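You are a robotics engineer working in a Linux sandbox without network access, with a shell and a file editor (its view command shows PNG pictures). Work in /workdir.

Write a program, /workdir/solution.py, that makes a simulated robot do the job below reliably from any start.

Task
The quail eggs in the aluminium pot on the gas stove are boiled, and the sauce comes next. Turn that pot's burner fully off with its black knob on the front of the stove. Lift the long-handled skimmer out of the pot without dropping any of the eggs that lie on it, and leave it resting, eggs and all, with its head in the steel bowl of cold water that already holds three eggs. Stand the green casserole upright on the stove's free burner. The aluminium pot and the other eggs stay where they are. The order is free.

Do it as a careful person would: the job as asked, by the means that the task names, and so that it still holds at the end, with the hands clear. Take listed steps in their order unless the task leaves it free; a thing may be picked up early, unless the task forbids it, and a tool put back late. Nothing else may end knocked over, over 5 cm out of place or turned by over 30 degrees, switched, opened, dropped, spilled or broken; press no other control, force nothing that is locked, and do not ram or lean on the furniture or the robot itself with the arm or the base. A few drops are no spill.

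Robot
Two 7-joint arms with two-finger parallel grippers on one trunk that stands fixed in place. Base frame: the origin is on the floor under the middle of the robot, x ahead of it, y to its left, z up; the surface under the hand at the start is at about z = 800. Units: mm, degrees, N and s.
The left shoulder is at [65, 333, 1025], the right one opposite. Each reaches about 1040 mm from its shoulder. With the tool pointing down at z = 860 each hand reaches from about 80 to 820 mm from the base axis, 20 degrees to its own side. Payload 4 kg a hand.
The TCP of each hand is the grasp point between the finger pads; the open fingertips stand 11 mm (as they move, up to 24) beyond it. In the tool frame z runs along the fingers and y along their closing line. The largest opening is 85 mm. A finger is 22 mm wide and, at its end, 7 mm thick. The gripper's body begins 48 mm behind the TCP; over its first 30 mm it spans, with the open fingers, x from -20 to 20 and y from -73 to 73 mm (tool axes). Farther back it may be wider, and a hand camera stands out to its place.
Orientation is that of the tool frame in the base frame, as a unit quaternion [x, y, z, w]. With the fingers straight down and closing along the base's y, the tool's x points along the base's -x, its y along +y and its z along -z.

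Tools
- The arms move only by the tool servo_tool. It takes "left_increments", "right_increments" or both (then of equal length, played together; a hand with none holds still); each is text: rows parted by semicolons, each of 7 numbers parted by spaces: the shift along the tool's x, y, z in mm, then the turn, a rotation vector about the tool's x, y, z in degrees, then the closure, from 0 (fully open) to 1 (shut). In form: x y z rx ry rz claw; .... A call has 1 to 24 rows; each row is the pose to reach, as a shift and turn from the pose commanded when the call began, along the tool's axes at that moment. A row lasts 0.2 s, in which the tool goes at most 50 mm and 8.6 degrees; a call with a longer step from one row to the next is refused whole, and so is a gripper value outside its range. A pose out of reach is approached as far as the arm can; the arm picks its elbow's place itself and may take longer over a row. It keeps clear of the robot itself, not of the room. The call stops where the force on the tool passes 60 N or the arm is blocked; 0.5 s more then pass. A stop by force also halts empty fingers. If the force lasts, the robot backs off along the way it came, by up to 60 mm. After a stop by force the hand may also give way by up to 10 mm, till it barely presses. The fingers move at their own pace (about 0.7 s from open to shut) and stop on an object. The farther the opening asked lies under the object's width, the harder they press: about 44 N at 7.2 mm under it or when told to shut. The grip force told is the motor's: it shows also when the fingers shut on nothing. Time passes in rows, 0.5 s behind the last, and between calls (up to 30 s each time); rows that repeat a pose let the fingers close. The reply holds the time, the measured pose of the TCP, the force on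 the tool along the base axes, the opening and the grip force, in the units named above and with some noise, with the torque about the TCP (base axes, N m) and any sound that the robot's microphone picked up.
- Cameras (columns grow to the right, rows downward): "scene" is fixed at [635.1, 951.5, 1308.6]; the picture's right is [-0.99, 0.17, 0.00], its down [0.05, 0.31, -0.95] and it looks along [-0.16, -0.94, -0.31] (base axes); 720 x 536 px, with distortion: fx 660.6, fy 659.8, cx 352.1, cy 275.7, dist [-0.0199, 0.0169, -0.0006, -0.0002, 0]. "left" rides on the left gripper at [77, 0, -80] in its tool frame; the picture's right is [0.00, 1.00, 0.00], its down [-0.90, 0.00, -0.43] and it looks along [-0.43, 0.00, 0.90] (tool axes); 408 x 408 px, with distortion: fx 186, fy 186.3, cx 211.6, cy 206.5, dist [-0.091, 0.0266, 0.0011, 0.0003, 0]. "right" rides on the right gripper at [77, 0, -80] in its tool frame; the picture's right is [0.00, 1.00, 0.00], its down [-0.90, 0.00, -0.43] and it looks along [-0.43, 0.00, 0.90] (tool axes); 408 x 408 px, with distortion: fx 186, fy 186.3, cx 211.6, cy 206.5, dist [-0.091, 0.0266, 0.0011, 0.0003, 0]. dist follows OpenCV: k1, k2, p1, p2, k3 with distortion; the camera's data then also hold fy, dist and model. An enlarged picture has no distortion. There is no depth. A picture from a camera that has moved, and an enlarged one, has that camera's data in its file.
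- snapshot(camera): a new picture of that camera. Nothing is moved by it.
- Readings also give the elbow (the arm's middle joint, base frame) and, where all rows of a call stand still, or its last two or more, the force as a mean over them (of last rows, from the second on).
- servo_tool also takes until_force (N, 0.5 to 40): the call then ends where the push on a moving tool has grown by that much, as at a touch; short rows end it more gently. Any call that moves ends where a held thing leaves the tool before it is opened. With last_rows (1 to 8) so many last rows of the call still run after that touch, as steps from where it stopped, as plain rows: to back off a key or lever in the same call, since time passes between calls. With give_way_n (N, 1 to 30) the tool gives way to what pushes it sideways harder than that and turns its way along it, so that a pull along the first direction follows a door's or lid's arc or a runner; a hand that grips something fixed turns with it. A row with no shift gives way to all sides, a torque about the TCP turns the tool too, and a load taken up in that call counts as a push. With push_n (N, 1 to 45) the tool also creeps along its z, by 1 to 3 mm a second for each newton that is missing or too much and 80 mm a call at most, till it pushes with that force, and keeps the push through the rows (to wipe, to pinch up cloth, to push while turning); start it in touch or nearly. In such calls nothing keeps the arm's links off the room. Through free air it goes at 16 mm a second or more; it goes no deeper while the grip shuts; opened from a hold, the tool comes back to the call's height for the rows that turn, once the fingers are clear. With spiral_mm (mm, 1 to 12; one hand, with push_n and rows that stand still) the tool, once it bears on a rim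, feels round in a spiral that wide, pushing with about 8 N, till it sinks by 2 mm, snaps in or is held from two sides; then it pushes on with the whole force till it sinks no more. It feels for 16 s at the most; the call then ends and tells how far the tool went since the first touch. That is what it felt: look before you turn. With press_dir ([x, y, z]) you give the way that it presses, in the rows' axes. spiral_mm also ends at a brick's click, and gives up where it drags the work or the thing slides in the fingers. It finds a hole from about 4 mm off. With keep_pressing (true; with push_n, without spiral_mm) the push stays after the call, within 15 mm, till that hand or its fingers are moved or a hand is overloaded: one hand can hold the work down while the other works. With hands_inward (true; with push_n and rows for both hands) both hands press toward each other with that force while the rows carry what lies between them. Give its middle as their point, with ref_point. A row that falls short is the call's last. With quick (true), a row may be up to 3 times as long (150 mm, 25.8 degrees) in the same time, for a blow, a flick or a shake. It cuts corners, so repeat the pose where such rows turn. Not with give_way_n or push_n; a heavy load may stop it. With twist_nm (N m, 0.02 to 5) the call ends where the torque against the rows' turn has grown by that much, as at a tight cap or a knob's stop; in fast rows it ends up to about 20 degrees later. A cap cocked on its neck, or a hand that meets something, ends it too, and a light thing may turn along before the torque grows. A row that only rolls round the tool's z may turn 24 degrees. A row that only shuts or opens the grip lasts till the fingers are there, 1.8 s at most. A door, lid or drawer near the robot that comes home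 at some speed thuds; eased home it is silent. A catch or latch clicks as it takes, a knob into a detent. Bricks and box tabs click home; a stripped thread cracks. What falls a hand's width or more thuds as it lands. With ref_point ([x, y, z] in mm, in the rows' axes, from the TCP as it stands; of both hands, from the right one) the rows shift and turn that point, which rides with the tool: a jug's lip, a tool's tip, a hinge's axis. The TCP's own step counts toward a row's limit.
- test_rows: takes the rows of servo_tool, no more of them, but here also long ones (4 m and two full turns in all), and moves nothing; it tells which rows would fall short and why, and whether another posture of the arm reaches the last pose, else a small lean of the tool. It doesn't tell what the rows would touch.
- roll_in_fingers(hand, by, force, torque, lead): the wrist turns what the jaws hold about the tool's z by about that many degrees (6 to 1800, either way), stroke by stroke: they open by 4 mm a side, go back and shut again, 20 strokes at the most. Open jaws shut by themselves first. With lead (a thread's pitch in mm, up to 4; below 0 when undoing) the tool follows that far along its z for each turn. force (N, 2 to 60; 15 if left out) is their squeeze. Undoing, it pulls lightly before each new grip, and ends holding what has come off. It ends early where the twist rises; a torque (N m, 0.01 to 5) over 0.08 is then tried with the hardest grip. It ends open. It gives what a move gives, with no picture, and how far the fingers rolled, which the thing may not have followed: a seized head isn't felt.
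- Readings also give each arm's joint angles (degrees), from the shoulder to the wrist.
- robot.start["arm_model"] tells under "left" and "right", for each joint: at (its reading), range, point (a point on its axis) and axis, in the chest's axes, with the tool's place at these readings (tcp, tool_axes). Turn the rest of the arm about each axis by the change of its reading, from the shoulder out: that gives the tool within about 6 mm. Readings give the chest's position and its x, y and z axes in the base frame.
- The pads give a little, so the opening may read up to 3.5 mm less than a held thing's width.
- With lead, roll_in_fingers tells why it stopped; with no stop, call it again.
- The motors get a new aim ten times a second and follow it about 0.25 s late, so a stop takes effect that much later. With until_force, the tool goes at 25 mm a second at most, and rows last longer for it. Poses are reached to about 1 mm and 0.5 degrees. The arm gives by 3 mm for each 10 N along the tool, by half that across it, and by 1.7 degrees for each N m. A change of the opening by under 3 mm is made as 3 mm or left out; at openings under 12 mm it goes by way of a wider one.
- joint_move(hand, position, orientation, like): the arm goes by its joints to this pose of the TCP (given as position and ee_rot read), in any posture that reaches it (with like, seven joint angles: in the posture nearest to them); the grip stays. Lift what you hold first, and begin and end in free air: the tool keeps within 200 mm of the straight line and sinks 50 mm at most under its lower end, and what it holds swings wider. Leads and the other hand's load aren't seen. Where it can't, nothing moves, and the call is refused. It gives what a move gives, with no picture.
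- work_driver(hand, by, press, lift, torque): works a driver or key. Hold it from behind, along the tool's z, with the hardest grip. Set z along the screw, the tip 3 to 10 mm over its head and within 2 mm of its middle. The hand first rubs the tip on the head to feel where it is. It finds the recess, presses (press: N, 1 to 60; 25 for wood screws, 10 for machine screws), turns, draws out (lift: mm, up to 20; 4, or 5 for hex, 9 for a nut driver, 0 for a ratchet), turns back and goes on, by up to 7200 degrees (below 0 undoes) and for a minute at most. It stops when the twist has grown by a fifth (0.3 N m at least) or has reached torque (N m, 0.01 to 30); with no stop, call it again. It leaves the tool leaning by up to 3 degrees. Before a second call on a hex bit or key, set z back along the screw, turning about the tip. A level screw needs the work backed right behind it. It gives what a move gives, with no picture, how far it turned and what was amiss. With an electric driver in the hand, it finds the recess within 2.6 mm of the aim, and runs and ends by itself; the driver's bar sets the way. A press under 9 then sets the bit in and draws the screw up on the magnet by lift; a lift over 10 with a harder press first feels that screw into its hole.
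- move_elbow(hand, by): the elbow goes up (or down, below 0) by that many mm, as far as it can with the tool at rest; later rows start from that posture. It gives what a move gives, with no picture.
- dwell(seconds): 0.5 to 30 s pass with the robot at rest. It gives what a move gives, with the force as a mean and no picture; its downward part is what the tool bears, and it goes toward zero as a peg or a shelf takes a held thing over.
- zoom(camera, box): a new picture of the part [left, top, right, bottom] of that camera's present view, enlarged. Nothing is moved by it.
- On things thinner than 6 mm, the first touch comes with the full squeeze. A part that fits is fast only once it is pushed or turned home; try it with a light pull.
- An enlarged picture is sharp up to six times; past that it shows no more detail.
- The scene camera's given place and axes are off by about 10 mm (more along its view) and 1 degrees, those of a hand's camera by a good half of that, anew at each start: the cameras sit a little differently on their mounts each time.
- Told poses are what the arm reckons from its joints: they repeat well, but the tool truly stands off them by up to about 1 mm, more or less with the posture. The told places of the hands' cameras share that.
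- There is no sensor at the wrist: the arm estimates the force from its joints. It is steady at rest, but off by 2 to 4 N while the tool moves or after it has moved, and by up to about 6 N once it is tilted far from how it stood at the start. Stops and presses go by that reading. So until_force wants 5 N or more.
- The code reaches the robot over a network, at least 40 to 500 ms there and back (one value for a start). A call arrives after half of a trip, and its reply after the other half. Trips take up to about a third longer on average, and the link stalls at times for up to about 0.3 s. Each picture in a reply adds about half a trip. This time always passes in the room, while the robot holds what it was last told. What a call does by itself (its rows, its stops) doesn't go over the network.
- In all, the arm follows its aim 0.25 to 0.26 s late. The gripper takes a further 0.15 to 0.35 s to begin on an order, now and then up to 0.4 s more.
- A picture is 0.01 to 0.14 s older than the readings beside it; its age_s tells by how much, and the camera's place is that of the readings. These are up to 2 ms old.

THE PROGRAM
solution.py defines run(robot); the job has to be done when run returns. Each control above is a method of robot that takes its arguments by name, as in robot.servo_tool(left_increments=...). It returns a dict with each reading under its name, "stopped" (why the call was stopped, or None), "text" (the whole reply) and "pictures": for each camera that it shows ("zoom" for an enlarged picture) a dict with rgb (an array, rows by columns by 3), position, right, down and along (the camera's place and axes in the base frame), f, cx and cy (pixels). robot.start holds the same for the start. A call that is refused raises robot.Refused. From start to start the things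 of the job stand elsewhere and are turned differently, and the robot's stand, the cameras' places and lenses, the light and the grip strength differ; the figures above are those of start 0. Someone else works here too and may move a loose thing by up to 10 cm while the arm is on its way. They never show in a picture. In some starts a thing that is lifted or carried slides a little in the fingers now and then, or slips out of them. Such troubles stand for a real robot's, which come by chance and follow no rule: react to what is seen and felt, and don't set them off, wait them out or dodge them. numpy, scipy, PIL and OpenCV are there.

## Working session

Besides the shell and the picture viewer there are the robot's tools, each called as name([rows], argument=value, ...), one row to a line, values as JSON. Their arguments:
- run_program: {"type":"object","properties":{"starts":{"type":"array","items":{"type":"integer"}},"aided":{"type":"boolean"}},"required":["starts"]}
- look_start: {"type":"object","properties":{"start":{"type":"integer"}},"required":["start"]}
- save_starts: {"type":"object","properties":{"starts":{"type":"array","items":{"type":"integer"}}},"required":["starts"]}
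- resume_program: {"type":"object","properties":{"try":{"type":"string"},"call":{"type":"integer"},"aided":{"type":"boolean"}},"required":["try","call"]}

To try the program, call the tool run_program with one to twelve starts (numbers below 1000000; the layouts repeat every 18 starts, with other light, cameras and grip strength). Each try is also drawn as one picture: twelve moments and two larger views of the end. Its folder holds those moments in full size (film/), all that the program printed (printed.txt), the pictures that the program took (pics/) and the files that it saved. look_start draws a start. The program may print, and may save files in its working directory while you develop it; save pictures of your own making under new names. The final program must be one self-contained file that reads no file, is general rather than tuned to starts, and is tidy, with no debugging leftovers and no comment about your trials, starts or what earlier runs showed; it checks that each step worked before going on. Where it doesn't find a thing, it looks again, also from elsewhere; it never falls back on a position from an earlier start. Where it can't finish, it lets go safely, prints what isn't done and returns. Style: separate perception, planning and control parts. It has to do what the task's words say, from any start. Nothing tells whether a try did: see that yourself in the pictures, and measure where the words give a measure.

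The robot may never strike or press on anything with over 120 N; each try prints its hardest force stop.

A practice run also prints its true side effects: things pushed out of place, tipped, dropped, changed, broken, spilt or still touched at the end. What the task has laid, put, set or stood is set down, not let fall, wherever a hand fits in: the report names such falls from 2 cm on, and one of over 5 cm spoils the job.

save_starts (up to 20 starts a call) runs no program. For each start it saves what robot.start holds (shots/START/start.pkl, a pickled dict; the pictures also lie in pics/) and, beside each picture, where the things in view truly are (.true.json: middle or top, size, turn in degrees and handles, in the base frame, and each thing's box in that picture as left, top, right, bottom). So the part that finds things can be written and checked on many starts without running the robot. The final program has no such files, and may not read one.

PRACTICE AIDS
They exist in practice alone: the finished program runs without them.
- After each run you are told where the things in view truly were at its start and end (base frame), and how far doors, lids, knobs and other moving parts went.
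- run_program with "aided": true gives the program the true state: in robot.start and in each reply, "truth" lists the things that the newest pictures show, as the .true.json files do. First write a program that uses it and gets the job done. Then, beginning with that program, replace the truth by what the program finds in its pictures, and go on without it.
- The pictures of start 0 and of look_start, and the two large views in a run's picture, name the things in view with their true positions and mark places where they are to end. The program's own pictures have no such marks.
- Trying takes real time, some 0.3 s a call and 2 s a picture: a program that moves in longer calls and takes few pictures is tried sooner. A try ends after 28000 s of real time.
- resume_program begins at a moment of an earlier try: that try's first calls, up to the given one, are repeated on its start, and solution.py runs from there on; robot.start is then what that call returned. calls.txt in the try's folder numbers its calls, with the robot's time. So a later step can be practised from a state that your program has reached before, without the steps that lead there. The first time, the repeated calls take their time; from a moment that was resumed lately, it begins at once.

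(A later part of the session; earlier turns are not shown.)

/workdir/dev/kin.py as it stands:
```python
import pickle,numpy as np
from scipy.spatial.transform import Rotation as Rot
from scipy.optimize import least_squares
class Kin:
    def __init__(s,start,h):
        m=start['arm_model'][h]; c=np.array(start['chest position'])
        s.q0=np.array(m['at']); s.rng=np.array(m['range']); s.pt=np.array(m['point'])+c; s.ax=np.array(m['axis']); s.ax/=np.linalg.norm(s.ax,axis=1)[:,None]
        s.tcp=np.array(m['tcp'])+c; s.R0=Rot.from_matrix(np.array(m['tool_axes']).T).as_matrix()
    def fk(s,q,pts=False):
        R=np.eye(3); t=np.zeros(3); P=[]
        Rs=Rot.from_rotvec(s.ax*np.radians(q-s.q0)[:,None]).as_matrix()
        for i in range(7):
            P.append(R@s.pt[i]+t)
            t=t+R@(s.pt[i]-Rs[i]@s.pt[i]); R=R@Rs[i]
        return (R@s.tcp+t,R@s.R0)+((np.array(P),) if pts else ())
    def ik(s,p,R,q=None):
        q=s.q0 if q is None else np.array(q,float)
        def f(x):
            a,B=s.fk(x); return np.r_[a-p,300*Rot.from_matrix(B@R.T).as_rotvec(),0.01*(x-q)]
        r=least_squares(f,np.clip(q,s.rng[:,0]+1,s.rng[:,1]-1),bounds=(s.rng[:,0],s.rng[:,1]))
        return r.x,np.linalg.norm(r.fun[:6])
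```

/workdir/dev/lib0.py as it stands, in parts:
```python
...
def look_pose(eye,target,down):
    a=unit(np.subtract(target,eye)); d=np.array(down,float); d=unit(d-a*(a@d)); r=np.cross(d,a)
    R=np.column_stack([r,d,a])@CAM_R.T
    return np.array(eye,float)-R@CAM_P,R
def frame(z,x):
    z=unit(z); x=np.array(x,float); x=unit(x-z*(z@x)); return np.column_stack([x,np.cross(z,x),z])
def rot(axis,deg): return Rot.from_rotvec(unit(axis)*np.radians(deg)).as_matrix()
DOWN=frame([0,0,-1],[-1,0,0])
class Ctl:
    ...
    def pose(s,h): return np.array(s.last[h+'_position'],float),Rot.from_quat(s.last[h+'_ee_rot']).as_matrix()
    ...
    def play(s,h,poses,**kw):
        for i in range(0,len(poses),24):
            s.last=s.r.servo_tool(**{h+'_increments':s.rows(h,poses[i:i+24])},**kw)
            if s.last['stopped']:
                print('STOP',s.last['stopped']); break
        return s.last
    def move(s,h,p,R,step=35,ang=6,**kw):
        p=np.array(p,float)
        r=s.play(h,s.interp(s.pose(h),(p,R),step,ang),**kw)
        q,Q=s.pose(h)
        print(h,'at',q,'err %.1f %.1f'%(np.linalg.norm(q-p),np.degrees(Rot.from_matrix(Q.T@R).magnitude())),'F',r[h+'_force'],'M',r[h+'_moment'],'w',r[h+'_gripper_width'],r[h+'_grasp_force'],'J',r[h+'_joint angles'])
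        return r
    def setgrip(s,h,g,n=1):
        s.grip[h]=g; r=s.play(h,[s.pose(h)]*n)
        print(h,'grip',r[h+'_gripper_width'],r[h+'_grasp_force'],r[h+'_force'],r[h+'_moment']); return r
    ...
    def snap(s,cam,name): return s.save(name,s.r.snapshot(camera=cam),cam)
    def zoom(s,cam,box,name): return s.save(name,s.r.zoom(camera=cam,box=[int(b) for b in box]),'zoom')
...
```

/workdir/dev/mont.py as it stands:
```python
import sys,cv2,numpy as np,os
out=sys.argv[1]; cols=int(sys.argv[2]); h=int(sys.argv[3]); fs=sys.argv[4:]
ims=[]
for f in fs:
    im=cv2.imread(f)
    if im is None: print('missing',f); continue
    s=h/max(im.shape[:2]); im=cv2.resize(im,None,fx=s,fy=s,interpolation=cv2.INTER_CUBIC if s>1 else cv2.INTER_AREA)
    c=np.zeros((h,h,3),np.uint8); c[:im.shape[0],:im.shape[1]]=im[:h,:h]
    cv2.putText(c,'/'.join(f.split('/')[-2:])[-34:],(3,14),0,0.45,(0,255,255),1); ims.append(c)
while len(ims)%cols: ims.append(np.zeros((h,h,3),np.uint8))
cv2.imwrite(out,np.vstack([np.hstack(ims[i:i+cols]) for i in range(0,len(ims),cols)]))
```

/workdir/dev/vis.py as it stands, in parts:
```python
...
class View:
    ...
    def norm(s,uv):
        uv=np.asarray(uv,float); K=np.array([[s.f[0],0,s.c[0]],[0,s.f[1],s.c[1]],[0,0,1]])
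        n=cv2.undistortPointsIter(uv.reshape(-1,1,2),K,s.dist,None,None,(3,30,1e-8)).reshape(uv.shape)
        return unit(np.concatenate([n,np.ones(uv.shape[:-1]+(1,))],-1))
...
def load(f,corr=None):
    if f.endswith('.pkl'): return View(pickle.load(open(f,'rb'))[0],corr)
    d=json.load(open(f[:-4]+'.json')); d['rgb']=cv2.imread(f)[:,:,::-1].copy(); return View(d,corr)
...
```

```bash
cd /workdir; cat > dev/e6.py <<'E'
def tr(c,cam='scene',eggs=False):
    r=c.r.snapshot(camera=cam)
    for t in r['truth']:
        if t['name'] in('skimmer','steel bowl') or eggs and t['name']=='quail egg':
            print('   TRUE',t['name'],{k:v for k,v in t.items() if k in('centre','now','yaw','tilt','foot_top_z')})
def sk(head,psi,pitch):
    u=np.array([np.cos(np.radians(psi)),np.sin(np.radians(psi)),0]); w=np.array([-u[1],u[0],0]); Z=np.array([0,0,1.])
    Q=rot(w,pitch)
    a=Q@(u*np.cos(np.radians(25.5))+Z*np.sin(np.radians(25.5)))
    return np.array(head)+Q@(u*255+Z*149),frame(-a,w)
def run(robot):
    c=Ctl(robot); h='right'
    bowl=np.array([406,215,0.]); head=np.array([795,211,956.])
    p,R=sk(head,-121,0)
    q,Q=c.pose(h); c.move(h,q+[-30,-40,60],Q)
    c.grip[h]=1-45/85
    c.move(h,p-R[:,2]*110,R); c.snap('right','s0'); c.zoom('right',[111,156,311,356],'s0z')
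    c.move('left',*look_pose([380,480,1100],[400,200,880],[0,0,-1]))
    c.move(h,p,R,step=10); c.snap('right','s1'); tr(c)
    c.setgrip(h,1-20/85); c.setgrip(h,1); tr(c); c.snap('right','s2')
    c.move(h,p+[0,0,20],R,step=3); tr(c)
    c.move(h,p+[0,0,120],R,step=8); tr(c,'right',True); c.snap('right','s3'); c.zoom('right',[151,146,271,266],'s3z')
    a=head+[0,0,120]; e=bowl+[0,0,1076]
    ts=np.linspace(0,1,49)[1:]; ts=ts*ts*(3-2*ts)
    c.play(h,[sk(a+(e-a)*t,-121+31*t,0) for t in ts[:24]]);c.play(h,[sk(a+(e-a)*t,-121+31*t,0) for t in ts[24:]]); tr(c)
    c.move(h,*sk(bowl+[0,0,900],-90,0),step=12); c.snap('right','s4'); c.snap('left','l4')
    c.move(h,*sk(bowl+[0,10,850],-90,5),step=5); tr(c,'left',True); c.snap('left','l5')
    for z,pi in((840,8),(835,10),(830,10),(825,10)):
        c.move(h,*sk(bowl+[0,10,z],-90,pi),step=2,ang=1); tr(c,'left'); c.zoom('left',[141,136,281,276],f'l{z}')
    c.setgrip(h,1-20/85); tr(c,'left')
    c.setgrip(h,1-35/85); tr(c,'left')
    c.setgrip(h,1-50/85); tr(c,'left')
    p,R=c.pose(h); c.move(h,p-R[:,2]*100,R,step=10); tr(c,'left',True); c.zoom('left',[141,136,281,276],f'lend')
E
cat dev/lib0.py dev/e6.py > solution.py
python3 - <<'E'
import sys; sys.path.insert(0,'dev')
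from kin import *; from lib0 import *
np.set_printoptions(precision=1,suppress=True)
st=pickle.load(open('shots/0/start.pkl','rb'))
K=Kin(st,'left')
for e,t,d in [([380,480,1100],[400,200,880],[0,0,-1]),([380,480,1100],[400,200,880],[0,0,1]),([600,400,1150],[400,200,880],[0,0,-1]),([300,400,1150],[400,200,880],[0,0,1])]:
  p,R=look_pose(e,t,d)
  for q7 in (150,-30): print(p,R[:,2],K.ik(p,R,[-42,-2,-16,89,0,92,q7]))
E
```

```text
[ 384.4  418.8 1007.5] [ 0.1 -1.  -0.2] (array([-60.5,  46.3, -13.1,  96.1, -39. , 101.1, 148.3]), np.float64(0.0010212084687688757))
[ 384.4  418.8 1007.5] [ 0.1 -1.  -0.2] (array([-89.7,  78.9, -82.8,  94.8,   1. ,  80.7,  96.2]), np.float64(0.003350601199671893))
[ 387.4  375.7 1062.5] [ 0.  -0.4 -0.9] (array([ -48.8,   83.6, -154.2,  109.1,   51.9,  117. ,  175. ]), np.float64(62.9809834648163))
[ 387.4  375.7 1062.5] [ 0.  -0.4 -0.9] (array([-41.1,  10. , -13. ,  98.9, -21.9,  83.2, -61.2]), np.float64(0.0008494561470289594))
[ 563.2  363.2 1051.9] [-0.7 -0.7 -0.3] (array([-39.3,  74.9, -74.2,  45.5,   1.9, 117. , 105.4]), np.float64(82.87789563382606))
[ 563.2  363.2 1051.9] [-0.7 -0.7 -0.3] (array([  -7.5,   50.7,   31.6,   72.7,  -40.8,  117. , -175. ]), np.float64(186.5436293019783))
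[ 342.1  315.8 1091.1] [ 0.1 -0.2 -1. ] (array([ -62. ,   57.5, -134.6,  105.8,   42.9,  101. ,  175. ]), np.float64(0.004318171673998341))
[ 342.1  315.8 1091.1] [ 0.1 -0.2 -1. ] (array([-45. ,  -8. , -27.3, 106.2, -17.9,  79.3, -95.6]), np.float64(0.0023712249671696637))
```

resume_program(try="007_start4", call=28, aided=true)

```text
start 4: the program ran to its end; ended at 111 s after 48 calls; force stops 0; side effects: none; picture: runs/008_start4/film.png
truly, at the start (base frame, mm): left burner knob middle [539.0, 200.0, 851.0], turned to 100.0 degrees (shut 0.0, open 160.0); skimmer middle [735.0, 113.0, 1042.0], turned -121.0 degrees; steel bowl middle [406.0, 215.0, 843.0], turned -5.0 degrees; green casserole middle [380.0, -220.0, 865.0], turned -90.0 degrees; right burner top [765.0, -168.0, 928.0], turned -90.0 degrees; right burner knob middle [539.0, -168.0, 851.0], turned to 0.0 degrees (shut 0.0, open 160.0); lid middle [510.0, -400.0, 931.0], turned -100.0 degrees; single cream carton middle [510.0, -400.0, 866.0], turned -100.0 degrees; quail egg middle [758.0, 222.0, 981.0], turned 59.0 degrees; aluminium pot middle [765.0, 200.0, 984.0], turned -90.0 degrees; burner cap middle [765.0, -168.0, 908.0], turned -90.0 degrees; pan support middle [772.0, -178.0, 910.0], turned -54.0 degrees; quail egg middle [777.0, 247.0, 985.0], turned 59.0 degrees; quail egg middle [772.0, 196.0, 975.0], turned 122.0 degrees; quail egg middle [787.0, 220.0, 975.0], turned -60.0 degrees; quail egg middle [795.0, 177.0, 979.0], turned -162.0 degrees
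truly, at the end (base frame, mm): left burner knob middle [539.0, 200.0, 851.0], turned to 100.0 degrees (shut 0.0, open 160.0); skimmer middle [405.0, 127.0, 893.0], turned -89.0 degrees; steel bowl middle [406.0, 215.0, 843.0], turned -5.0 degrees; green casserole middle [765.0, -169.0, 993.0], turned 90.0 degrees; right burner knob middle [539.0, -168.0, 851.0], turned to 0.0 degrees (shut 0.0, open 160.0); quail egg middle [411.0, 280.0, 856.0], turned 76.0 degrees; quail egg middle [384.0, 273.0, 854.0], turned 63.0 degrees; quail egg middle [439.0, 272.0, 861.0], turned -8.0 degrees; quail egg middle [405.0, 252.0, 847.0], turned -25.0 degrees; quail egg middle [446.0, 247.0, 858.0], turned 135.0 degrees; quail egg middle [378.0, 242.0, 846.0], turned 86.0 degrees; quail egg middle [403.0, 227.0, 842.0], turned 147.0 degrees; quail egg middle [432.0, 222.0, 850.0], turned -126.0 degrees; lid middle [510.0, -400.0, 931.0], turned -100.0 degrees; single cream carton middle [510.0, -400.0, 866.0], turned -100.0 degrees; burner cap middle [765.0, -168.0, 908.0], turned -90.0 degrees
truly, parts that move: left burner knob turns from 0 (shut) to 160 (open) degrees: 100 at the start, 100 to 100 on the way, 100 at the end; right burner knob turns from 0 (shut) to 160 (open) degrees: 0 at the start, 0 to 0 on the way, 0 at the end
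UE steel bowl {'centre': [406.0, 215.0, 843.0], 'yaw': -5.0, 'tilt': 0, 'foot_top_z': [800.0, 886.0]}
right at [405.6 -52.4 928.2] err 0.9 1.4 F [-0.3, 2.4, 7.5] M [0.06, 0.07, -0.23] w 11.2 28.8 J [-36.7, 60.0, -47.8, 125.0, -70.3, 38.1, 72.7]
   TRUE skimmer {'centre': [407.0, 99.0, 901.0], 'yaw': -90.0, 'tilt': 11, 'foot_top_z': [789.0, 1012.0]}
   TRUE steel bowl {'centre': [406.0, 215.0, 843.0], 'yaw': -5.0, 'tilt': 0, 'foot_top_z': [800.0, 886.0]}
right grip 20.4 0.0 [-0.9, 4.1, 4.4] [-0.85, -0.1, -0.25]
   TRUE skimmer {'centre': [407.0, 100.0, 901.0], 'yaw': -91.0, 'tilt': 10, 'foot_top_z': [791.0, 1010.0]}
   TRUE steel bowl {'centre': [406.0, 215.0, 843.0], 'yaw': -5.0, 'tilt': 0, 'foot_top_z': [800.0, 886.0]}
right grip 35.5 0.2 [-1.0, 3.8, 4.2] [-0.85, -0.1, -0.23]
   TRUE skimmer {'centre': [407.0, 101.0, 901.0], 'yaw': -91.0, 'tilt': 9, 'foot_top_z': [796.0, 1006.0]}
   TRUE steel bowl {'centre': [406.0, 215.0, 843.0], 'yaw': -5.0, 'tilt': 0, 'foot_top_z': [800.0, 886.0]}
right grip 50.4 0.0 [-0.9, 3.8, 3.9] [-0.84, -0.11, -0.24]
   TRUE skimmer {'centre': [405.0, 127.0, 893.0], 'yaw': -89.0, 'tilt': 13, 'foot_top_z': [783.0, 1004.0]}
   TRUE steel bowl {'centre': [406.0, 215.0, 843.0], 'yaw': -5.0, 'tilt': 0, 'foot_top_z': [800.0, 886.0]}
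right at [ 405.6 -150.7  949.4] err 1.6 0.1 F [-0.8, 2.9, 3.0] M [-0.64, 0.01, -0.29] w 50.4 0.0 J [-47.6, 53.2, -40.6, 121.6, -53.9, 54.3, 61.6]
   TRUE skimmer {'centre': [405.0, 127.0, 893.0], 'yaw': -89.0, 'tilt': 13, 'foot_top_z': [783.0, 1004.0]}
   TRUE steel bowl {'centre': [406.0, 215.0, 843.0], 'yaw': -5.0, 'tilt': 0, 'foot_top_z': [800.0, 886.0]}
   TRUE quail egg {'centre': [411.0, 280.0, 856.0], 'yaw': 76.0, 'tilt': 92, 'foot_top_z': [837.0, 874.0]}
   TRUE quail egg {'centre': [384.0, 273.0, 854.0], 'yaw': 63.0, 'tilt': 106, 'foot_top_z': [836.0, 872.0]}
   TRUE quail egg {'centre': [439.0, 272.0, 861.0], 'yaw': -8.0, 'tilt': 107, 'foot_top_z': [842.0, 881.0]}
   TRUE quail egg {'centre': [405.0, 252.0, 847.0], 'yaw': -25.0, 'tilt': 82, 'foot_top_z': [827.0, 867.0]}
   TRUE quail egg {'centre': [446.0, 247.0, 858.0], 'yaw': 135.0, 'tilt': 51, 'foot_top_z': [833.0, 883.0]}
   TRUE quail egg {'centre': [378.0, 242.0, 846.0], 'yaw': 86.0, 'tilt': 162, 'foot_top_z': [829.0, 864.0]}
   TRUE quail egg {'centre': [403.0, 227.0, 842.0], 'yaw': 147.0, 'tilt': 141, 'foot_top_z': [819.0, 865.0]}
   TRUE quail egg {'centre': [432.0, 222.0, 850.0], 'yaw': -126.0, 'tilt': 157, 'foot_top_z': [829.0, 871.0]}
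```

```bash
cd /workdir; grep -v -E 'steel bowl' runs/008_start4/printed.txt | head -62 | cut -c1-190; python3 dev/mont.py dev/m.jpg 4 420 runs/008_start4/{s0,s0z,s1,s2,s3,s3z,s4,l4,l840,l830,l825,lend}.png
```

```text
right at [ 588.1 -208.5 1200.8] err 0.4 0.4 F [-0.6, 1.4, 1.9] M [-0.26, 0.07, -0.01] w 49.6 0.1 J [11.2, 18.8, -8.0, 58.8, 9.0, 83.6, -107.9]
right at [ 612.6  -92.4 1152.7] err 0.4 0.2 F [-2.2, 1.3, 1.5] M [-0.5, -0.01, -0.48] w 44.9 0.1 J [-37.9, 26.8, -54.5, 97.6, -53.4, 33.1, 2.0]
left at [ 384.2  418.8 1007.4] err 0.2 0.3 F [1.0, -4.2, -1.8] M [-0.03, 0.11, 0.35] w 85.2 0.0 J [-59.4, 46.0, -11.0, 96.3, -39.7, 101.8, 149.4]
right at [ 662.8   -7.1 1105.4] err 1.1 0.3 F [-0.7, 1.3, 3.1] M [-0.6, 0.13, -0.23] w 44.9 0.1 J [-20.4, 37.2, -50.1, 91.5, -51.6, 20.4, 1.4]
   TRUE skimmer {'centre': [735.0, 113.0, 1042.0], 'yaw': -121.0, 'tilt': 3, 'foot_top_z': [956.0, 1128.0]}
right grip 19.6 0.0 [-0.7, 1.1, 3.1] [-0.59, 0.13, -0.21]
right grip 10.8 29.5 [-0.6, 1.1, 2.5] [-0.96, 0.5, -0.34]
   TRUE skimmer {'centre': [736.0, 113.0, 1044.0], 'yaw': -121.0, 'tilt': 2, 'foot_top_z': [960.0, 1128.0]}
right at [ 662.3   -6.2 1124.2] err 2.1 0.9 F [0.1, 0.5, 0.0] M [-0.96, 0.48, -0.13] w 10.8 28.2 J [-20.2, 35.5, -49.4, 90.4, -51.3, 22.1, -0.3]
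   TRUE skimmer {'centre': [736.0, 115.0, 1066.0], 'yaw': -121.0, 'tilt': 1, 'foot_top_z': [986.0, 1145.0]}
right at [ 664.6   -8.7 1225.4] err 1.5 0.3 F [-0.1, 2.8, -1.9] M [-0.83, 0.34, -0.33] w 10.8 28.9 J [-13.6, 26.6, -38.0, 77.4, -42.9, 37.3, -20.4]
   TRUE skimmer {'centre': [738.0, 112.0, 1165.0], 'yaw': -121.0, 'tilt': 1, 'foot_top_z': [1084.0, 1247.0]}
   TRUE quail egg {'centre': [799.0, 178.0, 1104.0], 'yaw': -160.0, 'tilt': 167, 'foot_top_z': [1086.0, 1122.0]}
   TRUE quail egg {'centre': [775.0, 197.0, 1100.0], 'yaw': 120.0, 'tilt': 155, 'foot_top_z': [1079.0, 1121.0]}
   TRUE quail egg {'centre': [763.0, 223.0, 1107.0], 'yaw': 55.0, 'tilt': 166, 'foot_top_z': [1088.0, 1125.0]}
   TRUE quail egg {'centre': [825.0, 193.0, 1105.0], 'yaw': 112.0, 'tilt': 61, 'foot_top_z': [1080.0, 1130.0]}
   TRUE quail egg {'centre': [791.0, 219.0, 1101.0], 'yaw': -51.0, 'tilt': 66, 'foot_top_z': [1080.0, 1122.0]}
   TRUE quail egg {'centre': [785.0, 246.0, 1109.0], 'yaw': 34.0, 'tilt': 110, 'foot_top_z': [1088.0, 1130.0]}
   TRUE quail egg {'centre': [832.0, 217.0, 1106.0], 'yaw': -41.0, 'tilt': 97, 'foot_top_z': [1089.0, 1124.0]}
   TRUE quail egg {'centre': [812.0, 239.0, 1104.0], 'yaw': 39.0, 'tilt': 82, 'foot_top_z': [1088.0, 1121.0]}
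   TRUE skimmer {'centre': [407.0, 100.0, 1164.0], 'yaw': -90.0, 'tilt': 2, 'foot_top_z': [1082.0, 1247.0]}
right at [ 405.5  -40.5 1048.9] err 0.7 0.1 F [-0.2, 2.1, 0.6] M [-1.14, -0.09, -0.07] w 11.2 29.2 J [-35.9, 28.9, -51.0, 118.7, -61.4, 48.6, 36.6]
right at [405.8 -41.6 976.5] err 0.5 0.1 F [-1.0, 1.5, 0.2] M [-1.04, -0.03, -0.31] w 11.2 28.8 J [-34.7, 45.3, -49.9, 124.0, -68.3, 39.6, 57.3]
   TRUE skimmer {'centre': [406.0, 104.0, 928.0], 'yaw': -90.0, 'tilt': 3, 'foot_top_z': [840.0, 1016.0]}
   TRUE quail egg {'centre': [404.0, 256.0, 879.0], 'yaw': 72.0, 'tilt': 81, 'foot_top_z': [861.0, 897.0]}
   TRUE quail egg {'centre': [377.0, 248.0, 883.0], 'yaw': 65.0, 'tilt': 113, 'foot_top_z': [863.0, 903.0]}
   TRUE quail egg {'centre': [432.0, 247.0, 881.0], 'yaw': -9.0, 'tilt': 102, 'foot_top_z': [863.0, 898.0]}
   TRUE quail egg {'centre': [396.0, 227.0, 874.0], 'yaw': -21.0, 'tilt': 71, 'foot_top_z': [853.0, 894.0]}
   TRUE quail egg {'centre': [370.0, 216.0, 878.0], 'yaw': 87.0, 'tilt': 170, 'foot_top_z': [861.0, 895.0]}
   TRUE quail egg {'centre': [438.0, 222.0, 877.0], 'yaw': 142.0, 'tilt': 57, 'foot_top_z': [852.0, 902.0]}
   TRUE quail egg {'centre': [394.0, 201.0, 871.0], 'yaw': 150.0, 'tilt': 152, 'foot_top_z': [850.0, 892.0]}
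   TRUE quail egg {'centre': [424.0, 197.0, 874.0], 'yaw': -128.0, 'tilt': 167, 'foot_top_z': [856.0, 892.0]}
right at [406.4 -47.8 952.3] err 0.7 0.2 F [-0.4, 1.2, 0.3] M [-1.06, 0.03, -0.22] w 11.2 28.7 J [-35.6, 52.2, -49.0, 124.8, -69.6, 38.5, 65.1]
   TRUE skimmer {'centre': [406.0, 100.0, 911.0], 'yaw': -90.0, 'tilt': 6, 'foot_top_z': [815.0, 1008.0]}
right at [405.9 -52.4 937.1] err 0.5 0.5 F [0.2, 2.9, 1.4] M [-1.24, 0.12, -0.05] w 11.2 28.1 J [-36.3, 57.2, -47.9, 124.6, -69.0, 38.9, 69.3]
   TRUE skimmer {'centre': [405.0, 97.0, 902.0], 'yaw': -90.0, 'tilt': 9, 'foot_top_z': [799.0, 1006.0]}
right at [406.1 -51.6 934. ] err 1.6 0.8 F [-0.1, 2.3, 3.8] M [-0.72, 0.07, -0.18] w 10.8 28.4 J [-36.5, 58.5, -48.1, 125.0, -70.2, 38.2, 71.3]
   TRUE skimmer {'centre': [407.0, 99.0, 901.0], 'yaw': -90.0, 'tilt': 10, 'foot_top_z': [795.0, 1008.0]}
right at [405.6 -52.4 928.2] err 0.9 1.4 F [-0.3, 2.4, 7.5] M [0.06, 0.07, -0.23] w 11.2 28.8 J [-36.7, 60.0, -47.8, 125.0, -70.3, 38.1, 72.7]
   TRUE skimmer {'centre': [407.0, 99.0, 901.0], 'yaw': -90.0, 'tilt': 11, 'foot_top_z': [789.0, 1012.0]}
right grip 20.4 0.0 [-0.9, 4.1, 4.4] [-0.85, -0.1, -0.25]
   TRUE skimmer {'centre': [407.0, 100.0, 901.0], 'yaw': -91.0, 'tilt': 10, 'foot_top_z': [791.0, 1010.0]}
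right grip 35.5 0.2 [-1.0, 3.8, 4.2] [-0.85, -0.1, -0.23]
   TRUE skimmer {'centre': [407.0, 101.0, 901.0], 'yaw': -91.0, 'tilt': 9, 'foot_top_z': [796.0, 1006.0]}
right grip 50.4 0.0 [-0.9, 3.8, 3.9] [-0.84, -0.11, -0.24]
   TRUE skimmer {'centre': [405.0, 127.0, 893.0], 'yaw': -89.0, 'tilt': 13, 'foot_top_z': [783.0, 1004.0]}
right at [ 405.6 -150.7  949.4] err 1.6 0.1 F [-0.8, 2.9, 3.0] M [-0.64, 0.01, -0.29] w 50.4 0.0 J [-47.6, 53.2, -40.6, 121.6, -53.9, 54.3, 61.6]
   TRUE skimmer {'centre': [405.0, 127.0, 893.0], 'yaw': -89.0, 'tilt': 13, 'foot_top_z': [783.0, 1004.0]}
   TRUE quail egg {'centre': [411.0, 280.0, 856.0], 'yaw': 76.0, 'tilt': 92, 'foot_top_z': [837.0, 874.0]}
   TRUE quail egg {'centre': [384.0, 273.0, 854.0], 'yaw': 63.0, 'tilt': 106, 'foot_top_z': [836.0, 872.0]}
   TRUE quail egg {'centre': [439.0, 272.0, 861.0], 'yaw': -8.0, 'tilt': 107, 'foot_top_z': [842.0, 881.0]}
   TRUE quail egg {'centre': [405.0, 252.0, 847.0], 'yaw': -25.0, 'tilt': 82, 'foot_top_z': [827.0, 867.0]}
   TRUE quail egg {'centre': [446.0, 247.0, 858.0], 'yaw': 135.0, 'tilt': 51, 'foot_top_z': [833.0, 883.0]}
   TRUE quail egg {'centre': [378.0, 242.0, 846.0], 'yaw': 86.0, 'tilt': 162, 'foot_top_z': [829.0, 864.0]}
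   TRUE quail egg {'centre': [403.0, 227.0, 842.0], 'yaw': 147.0, 'tilt': 141, 'foot_top_z': [819.0, 865.0]}
   TRUE quail egg {'centre': [432.0, 222.0, 850.0], 'yaw': -126.0, 'tilt': 157, 'foot_top_z': [829.0, 871.0]}
```

View /workdir/dev/m.jpg

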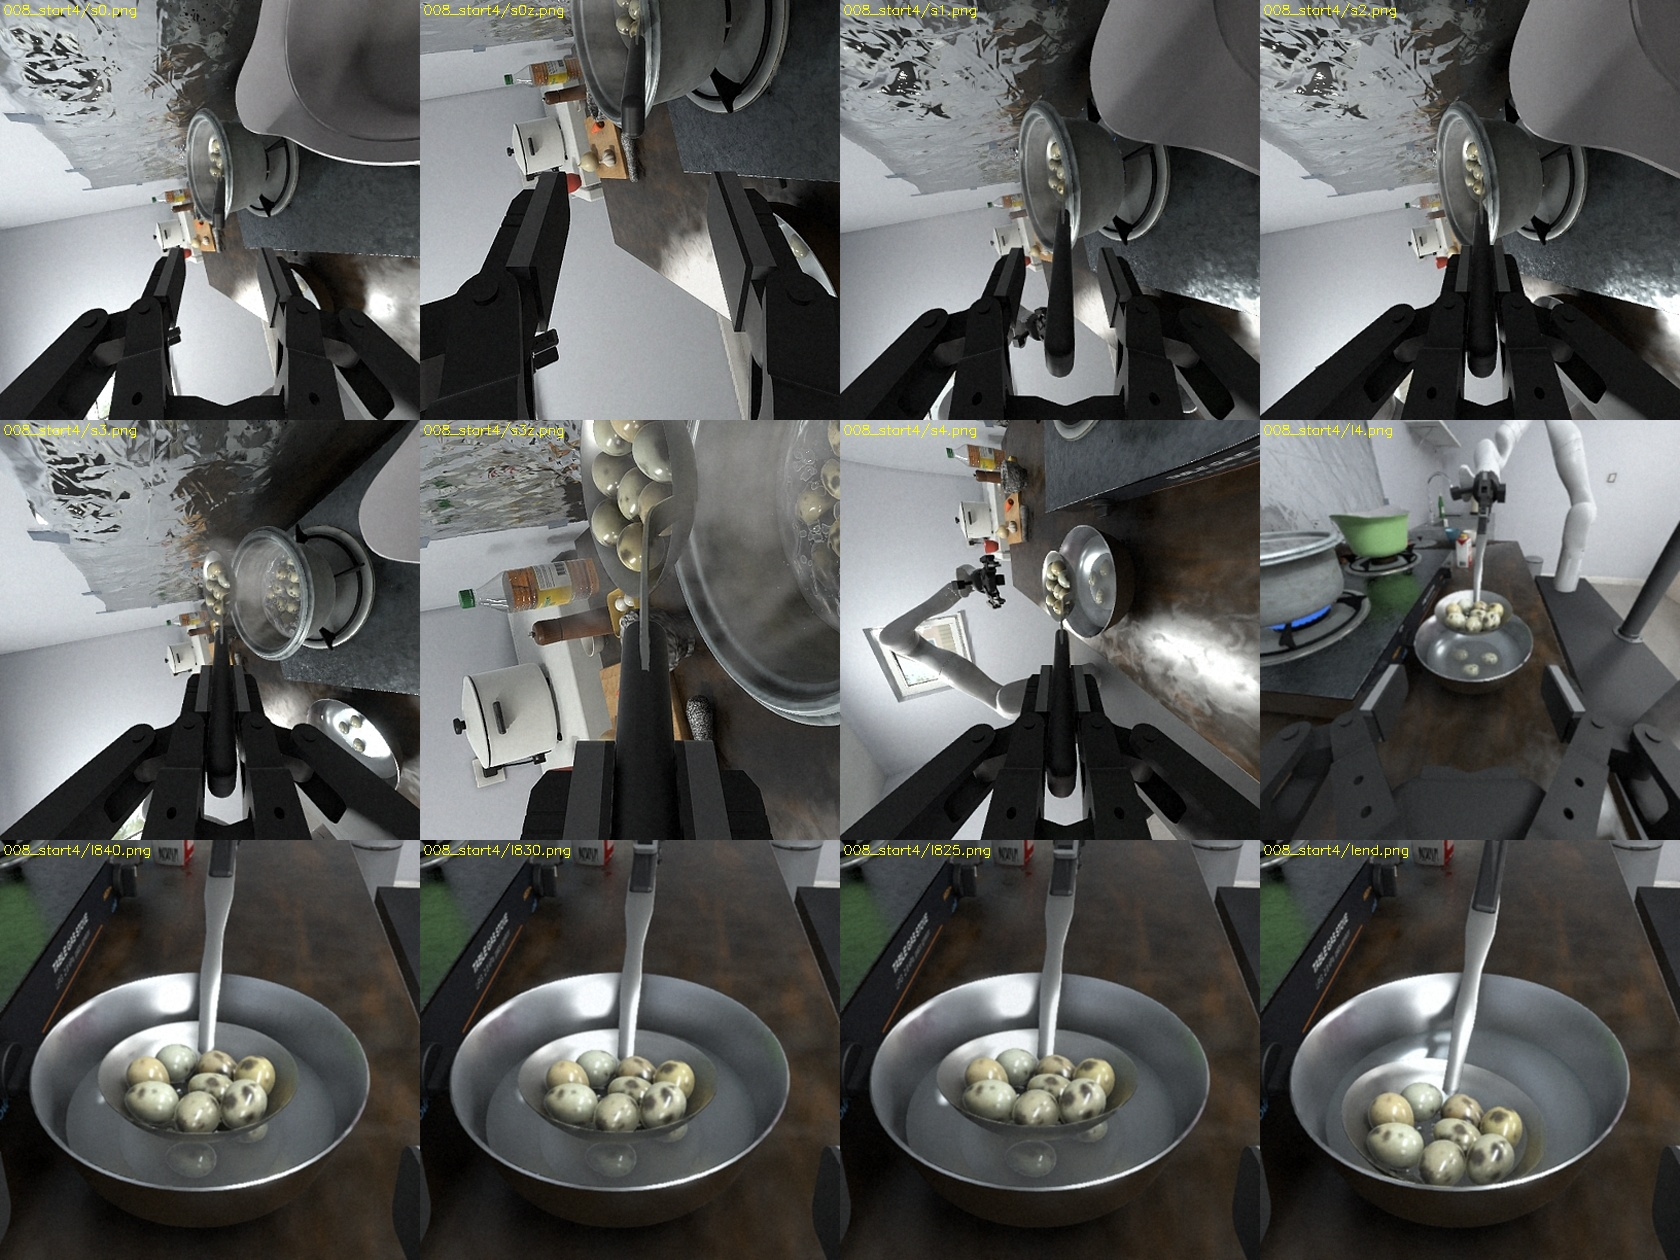

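```bash
cd /workdir; cat > dev/e7.py <<'E'
class Spy:
    def __init__(s,r): s.r=r; s.start=r.start; s.Refused=r.Refused; s.n=0; s.T={}; s.log=[]; s.see(r.start,'start')
    def see(s,r,name):
        s.log.append((s.n,name,{k:v for k,v in r.items() if k!='pictures'}))
        for t in r.get('truth',[]):
            if t['name'] in('skimmer','steel bowl','green casserole','single cream carton','aluminium pot','left burner knob','right burner'):
                o=s.T.get(t['name']); s.T[t['name']]=t
                key=lambda t:[t.get(k) for k in('centre','yaw','tilt','now')]
                if o and key(o)!=key(t): print('   #',s.n,name,r.get('t'),t['name'],key(t))
        if 'sound' in r['text'].lower() or 'heard' in r['text'].lower() or 'left the' in r['text']: print('   TEXT',[l for l in r['text'].split('\n') if not l.startswith(('left_','right_','chest','t:'))])
    def __getattr__(s,name):
        def f(**kw):
            r=getattr(s.r,name)(**kw); s.n+=1; s.see(r,name); return r
        return f
def grasp(cc,phi,lean=26):
    n=np.array([np.cos(np.radians(phi)),np.sin(np.radians(phi)),0]); t=np.array([-n[1],n[0],0])
    z=-(n*np.sin(np.radians(lean))+np.array([0,0,1])*np.cos(np.radians(lean)))
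    return cc+n*106+[0,0,96],frame(z,t)
def sk(head,psi,pitch):
    u=np.array([np.cos(np.radians(psi)),np.sin(np.radians(psi)),0]); w=np.array([-u[1],u[0],0]); Z=np.array([0,0,1.])
    Q=rot(w,pitch)
    a=Q@(u*np.cos(np.radians(24))+Z*np.sin(np.radians(24)))
    return np.array(head)+Q@(u*255+Z*149),frame(-a,w)
def run(robot):
    robot=Spy(robot)
    try: job(robot)
    finally: pickle.dump(robot.log,open('log.pkl','wb'))
def job(robot):
    c=Ctl(robot); T=robot.T; h='right'
    B=np.array(T['right burner']['top'])*[1,1,0]
    c.move('left',[330,430,1150],DOWN@rot([0,0,1],-20))
    c.move(h,*look_pose(B+[-300,0,1180],B+[0,0,900],[1,0,0])); c.snap(h,'v1')
    c.move(h,*look_pose(B+[-140,-20,1260],B+[-40,-60,900],[0,-1,0])); c.snap(h,'v2')
    c.move(h,*look_pose(B+[-50,-20,1200],B+[0,0,900],[-1,0,0])); c.snap(h,'v3')
    c.move(h,*look_pose(B+[-110,150,1370],B+[-40,230,1000],[-1,0,0])); c.snap(h,'v4'); c.zoom(h,[111,106,311,306],'v4z')
    c.move(h,*look_pose(B+[-300,180,1220],B+[-200,368,900],[-0.3,-0.6,-1])); c.snap(h,'v5'); c.zoom(h,[111,106,311,306],'v5z')
    c.move(h,*look_pose(B+[-330,60,1160],B+[-240,368,870],[0,0,-1])); c.snap(h,'v6'); c.zoom(h,[141,136,281,276],'v6z')
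    k=B+[-239,368,851]
    c.grip['left']=1-36/85
    c.move('left',k+[0,6,200],DOWN); c.snap('left','l1')
    c.move('left',k+[0,6,70],DOWN,step=20); c.snap(h,'v7')
    c.move('left',k+[0,6,6],DOWN,step=4)
    c.grip['left']=1-22/85
    c.move('left',k+[0,0,6],DOWN,step=2)
    c.setgrip('left',1-6/85)
    Q=rot([1,0,0],4); c.move('left',k+Q@[0,0,6],Q@DOWN,ang=1)
    c.setgrip('left',1-30/85)
    c.move('left',k+[0,0,150],DOWN,step=15); c.zoom(h,[141,136,281,276],'v8z');c.snap(h,'v8')
    c.grip['left']=0
    c.move('left',[350,480,1150],DOWN@rot([0,0,1],-20))
    def cas():
        t=T['green casserole']; return np.r_[t['centre'][:2],800],(t['yaw']+90+135)%180-135
    cc,phi=cas(); p,R=grasp(cc,phi)
    c.move(h,p-R[:,2]*190,R); c.snap(h,'c0')
    c.grip[h]=1-50/85
    for i in range(2):
        cc,phi=cas(); p,R=grasp(cc,phi)
        c.move(h,p-R[:,2]*70,R); c.snap(h,'c1')
        if np.linalg.norm(cas()[0]-cc)<3: break
    c.move(h,p,R,step=12); c.snap(h,'c2')
    c.setgrip(h,1)
    c.move(h,p+[0,0,50],R,step=6)
    c.move(h,p+[0,0,175],R,step=15); c.snap(h,'c3')
    if c.last['right_gripper_width']<2: return
    a=cc+[0,0,175]; e=B+[-205,-90,975]
    c.play(h,[grasp(a+(e-a)*t,phi+(-180-phi)*t) for t in np.linspace(0,1,int(abs(-180-phi)/5)+2)[1:]])
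    p,R=grasp(B+[0,0,928],180)
    c.move(h,p+[-20,-60,50],R,step=20)
    c.move(h,p+[0,0,40],R,step=20); c.snap(h,'c4')
    if c.last['right_gripper_width']<2: return
    c.move(h,p+[0,0,-5],R,step=3,until_force=6)
    c.setgrip(h,1-50/85)
    p,R=c.pose(h); c.move(h,p-R[:,2]*120,R,step=15); c.snap(h,'c5')
    q,Q=c.pose(h); c.move(h,q+[-30,-40,60],Q)
    c.grip[h]=0
    c.move(h,*look_pose(B+[-110,150,1370],B+[-40,230,1000],[-1,0,0])); c.zoom(h,[111,106,311,306],'s0z')
    c.move(h,*look_pose(B+[-60,40,1330],B+[-50,230,1050],[-1,0,0])); c.zoom(h,[111,106,311,306],'s1z')
    t=T['skimmer']; psi=t['yaw']; head=np.r_[t['centre'][:2],956]-115*np.array([np.cos(np.radians(psi)),np.sin(np.radians(psi)),0])
    p,R=sk(head,psi,0)
    c.grip[h]=1-45/85
    c.move(h,p-R[:,2]*110,R); c.last=robot.move_elbow(hand=h,by=200); print(c.last['right_joint angles'])
    c.zoom(h,[131,126,291,286],'s2z')
    c.move(h,p,R,step=10); c.snap(h,'s3')
    c.setgrip(h,1-20/85); c.setgrip(h,1)
    c.move(h,p+[0,0,20],R,step=3)
    c.move(h,p+[0,0,115],R,step=8); c.snap(h,'s4'); c.zoom(h,[151,146,271,266],'s4z')
    if c.last['right_gripper_width']<2: return
    def bowl(): return np.r_[T['steel bowl']['centre'][:2],0]
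    b=bowl(); ps=-90+np.degrees(np.arcsin((400-b[0])/590))
    c.move('left',*look_pose(b+[0,230,1180],b+[0,0,900],[0,0,-1])); c.snap('left','l2')
    a=head+[0,0,115]; e=bowl()+[0,0,1071]
    ts=np.linspace(0,1,25)[1:]; ts=ts*ts*(3-2*ts)
    c.play(h,[sk(a+(e-a)*t,psi+(ps-psi)*t,0) for t in ts])
    c.move(h,*sk(bowl()+[0,0,920],ps,0),step=12); c.snap(h,'s5'); c.zoom(h,[141,136,281,276],'s5z'); c.zoom('left',[131,126,291,286],'l5z')
    u=np.array([np.cos(np.radians(ps)),np.sin(np.radians(ps)),0])
    c.move(h,*sk(bowl()+[0,0,900],ps,0),step=12)
    c.move(h,*sk(bowl()-u*22+[0,0,850],ps,9),step=5,ang=1); c.zoom('left',[131,126,291,286],'l6z')
    for z in (842,838,834):
        c.move(h,*sk(bowl()-u*25+[0,0,z],ps,12),step=2,ang=1)
    c.setgrip(h,1-20/85); c.setgrip(h,1-35/85); c.setgrip(h,1-50/85)
    p,R=c.pose(h); c.move(h,p-R[:,2]*100,R,step=10); c.zoom('left',[131,126,291,286],'lend'); c.snap(h,'s6')
E
cat dev/lib0.py dev/e7.py > solution.py
python3 - <<'E'
import sys; sys.path.insert(0,'dev')
from kin import *; from lib0 import *
import re
np.set_printoptions(precision=0,suppress=True)
st=pickle.load(open('shots/0/start.pkl','rb'))
K=Kin(st,'right')
for B in ([765,-168,0],[815,-168,0],[765,-118,0]):
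  B=np.array(B); q=K.q0.copy()
  for a in re.findall(r"c.move\(h,\*(look_pose\(.*?\))\);",open('dev/e7.py').read()):
    p,R=eval(a); q[2]=0; q[4]*=.5; q,err=K.ik(p,R,q); print(p,np.round(R[:,2]*10),q,round(err,1))
E
```

```text
[ 566. -168. 1134.] [ 4.  0. -9.] [ 26.  15.   5.  76.   7.  68. 157.] 0.0
[ 652. -234. 1163.] [ 3.  3. -9.] [  4.  29.  10.  52. -25.  86.  96.] 0.0
[ 698. -181. 1091.] [ 6.  1. -8.] [ 38.  26.  36.  79. -17.  45.  -3.] 0.0
[ 640.    5. 1262.] [ 6.  2. -8.] [ 42.  27.  15.  43.   2.  74. -34.] 0.0
[ 479.   38. 1113.] [ 4.  8. -5.] [-35.  30. -83. 113.  30.   8.   4.] 0.0
[ 450.  -55. 1063.] [ 3.  9. -3.] [-30.  25. -36. 128. -91.  54. 148.] 0.0
[ 640.    5. 1262.] [ 6.  2. -8.] [-122.  -48.  -72.   41.  -78.   94.   -9.] 0.0
[ 673.  -68. 1242.] [ 5.  5. -7.] [-139.  -49.  -75.   52. -103.  105.   -1.] 0.0
[ 616. -168. 1134.] [ 4.  0. -9.] [ 23.  22.   5.  67.   5.  71. 160.] 0.0
[ 702. -234. 1163.] [ 3.  3. -9.] [  1.  39.   4.  35. -23.  92.  91.] 0.0
[ 748. -181. 1091.] [ 6.  1. -8.] [ 32.  33.  32.  68. -19.  49.  -2.] 0.0
[ 690.    5. 1262.] [ 6.  2. -8.] [ 36.  36.  13.  27.  -1.  80. -32.] 0.0
[ 529.   38. 1113.] [ 4.  8. -5.] [-30.  36. -79. 106.  27.  12.  12.] 0.0
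[ 500.  -55. 1063.] [ 3.  9. -3.] [-49.  67. -92. 118.  28.   9.  42.] 0.0
[ 690.    5. 1262.] [ 6.  2. -8.] [ 31.  37.  -2.  26.  12.  81. -35.] 0.0
[ 723.  -68. 1242.] [ 5.  5. -7.] [  7.  34. -11.  39. -16.  71. -23.] 0.0
[ 566. -118. 1134.] [ 4.  0. -9.] [ 31.  18.   4.  72.   9.  71. 151.] 0.0
[ 652. -184. 1163.] [ 3.  3. -9.] [  9.  29.  10.  51. -24.  84.  91.] 0.0
[ 698. -131. 1091.] [ 6.  1. -8.] [ 44.  29.  38.  75. -16.  46.  -9.] 0.0
[ 640.   55. 1262.] [ 6.  2. -8.] [ 45.  34.  16.  32.   2.  79. -38.] 0.0
[ 479.   88. 1113.] [ 4.  8. -5.] [ 33.  11.   1. 111. -84.  27. 101.] 0.0
[ 450.   -5. 1063.] [ 3.  9. -3.] [  11.   20.    5.  128. -102.   66.  147.] 0.0
[ 640.   55. 1262.] [ 6.  2. -8.] [ 55.  36.  51.  33. -25.  81. -29.] 0.0
[ 673.  -18. 1242.] [ 5.  5. -7.] [ 22.  27.   7.  50. -26.  66. -22.] 0.0
```

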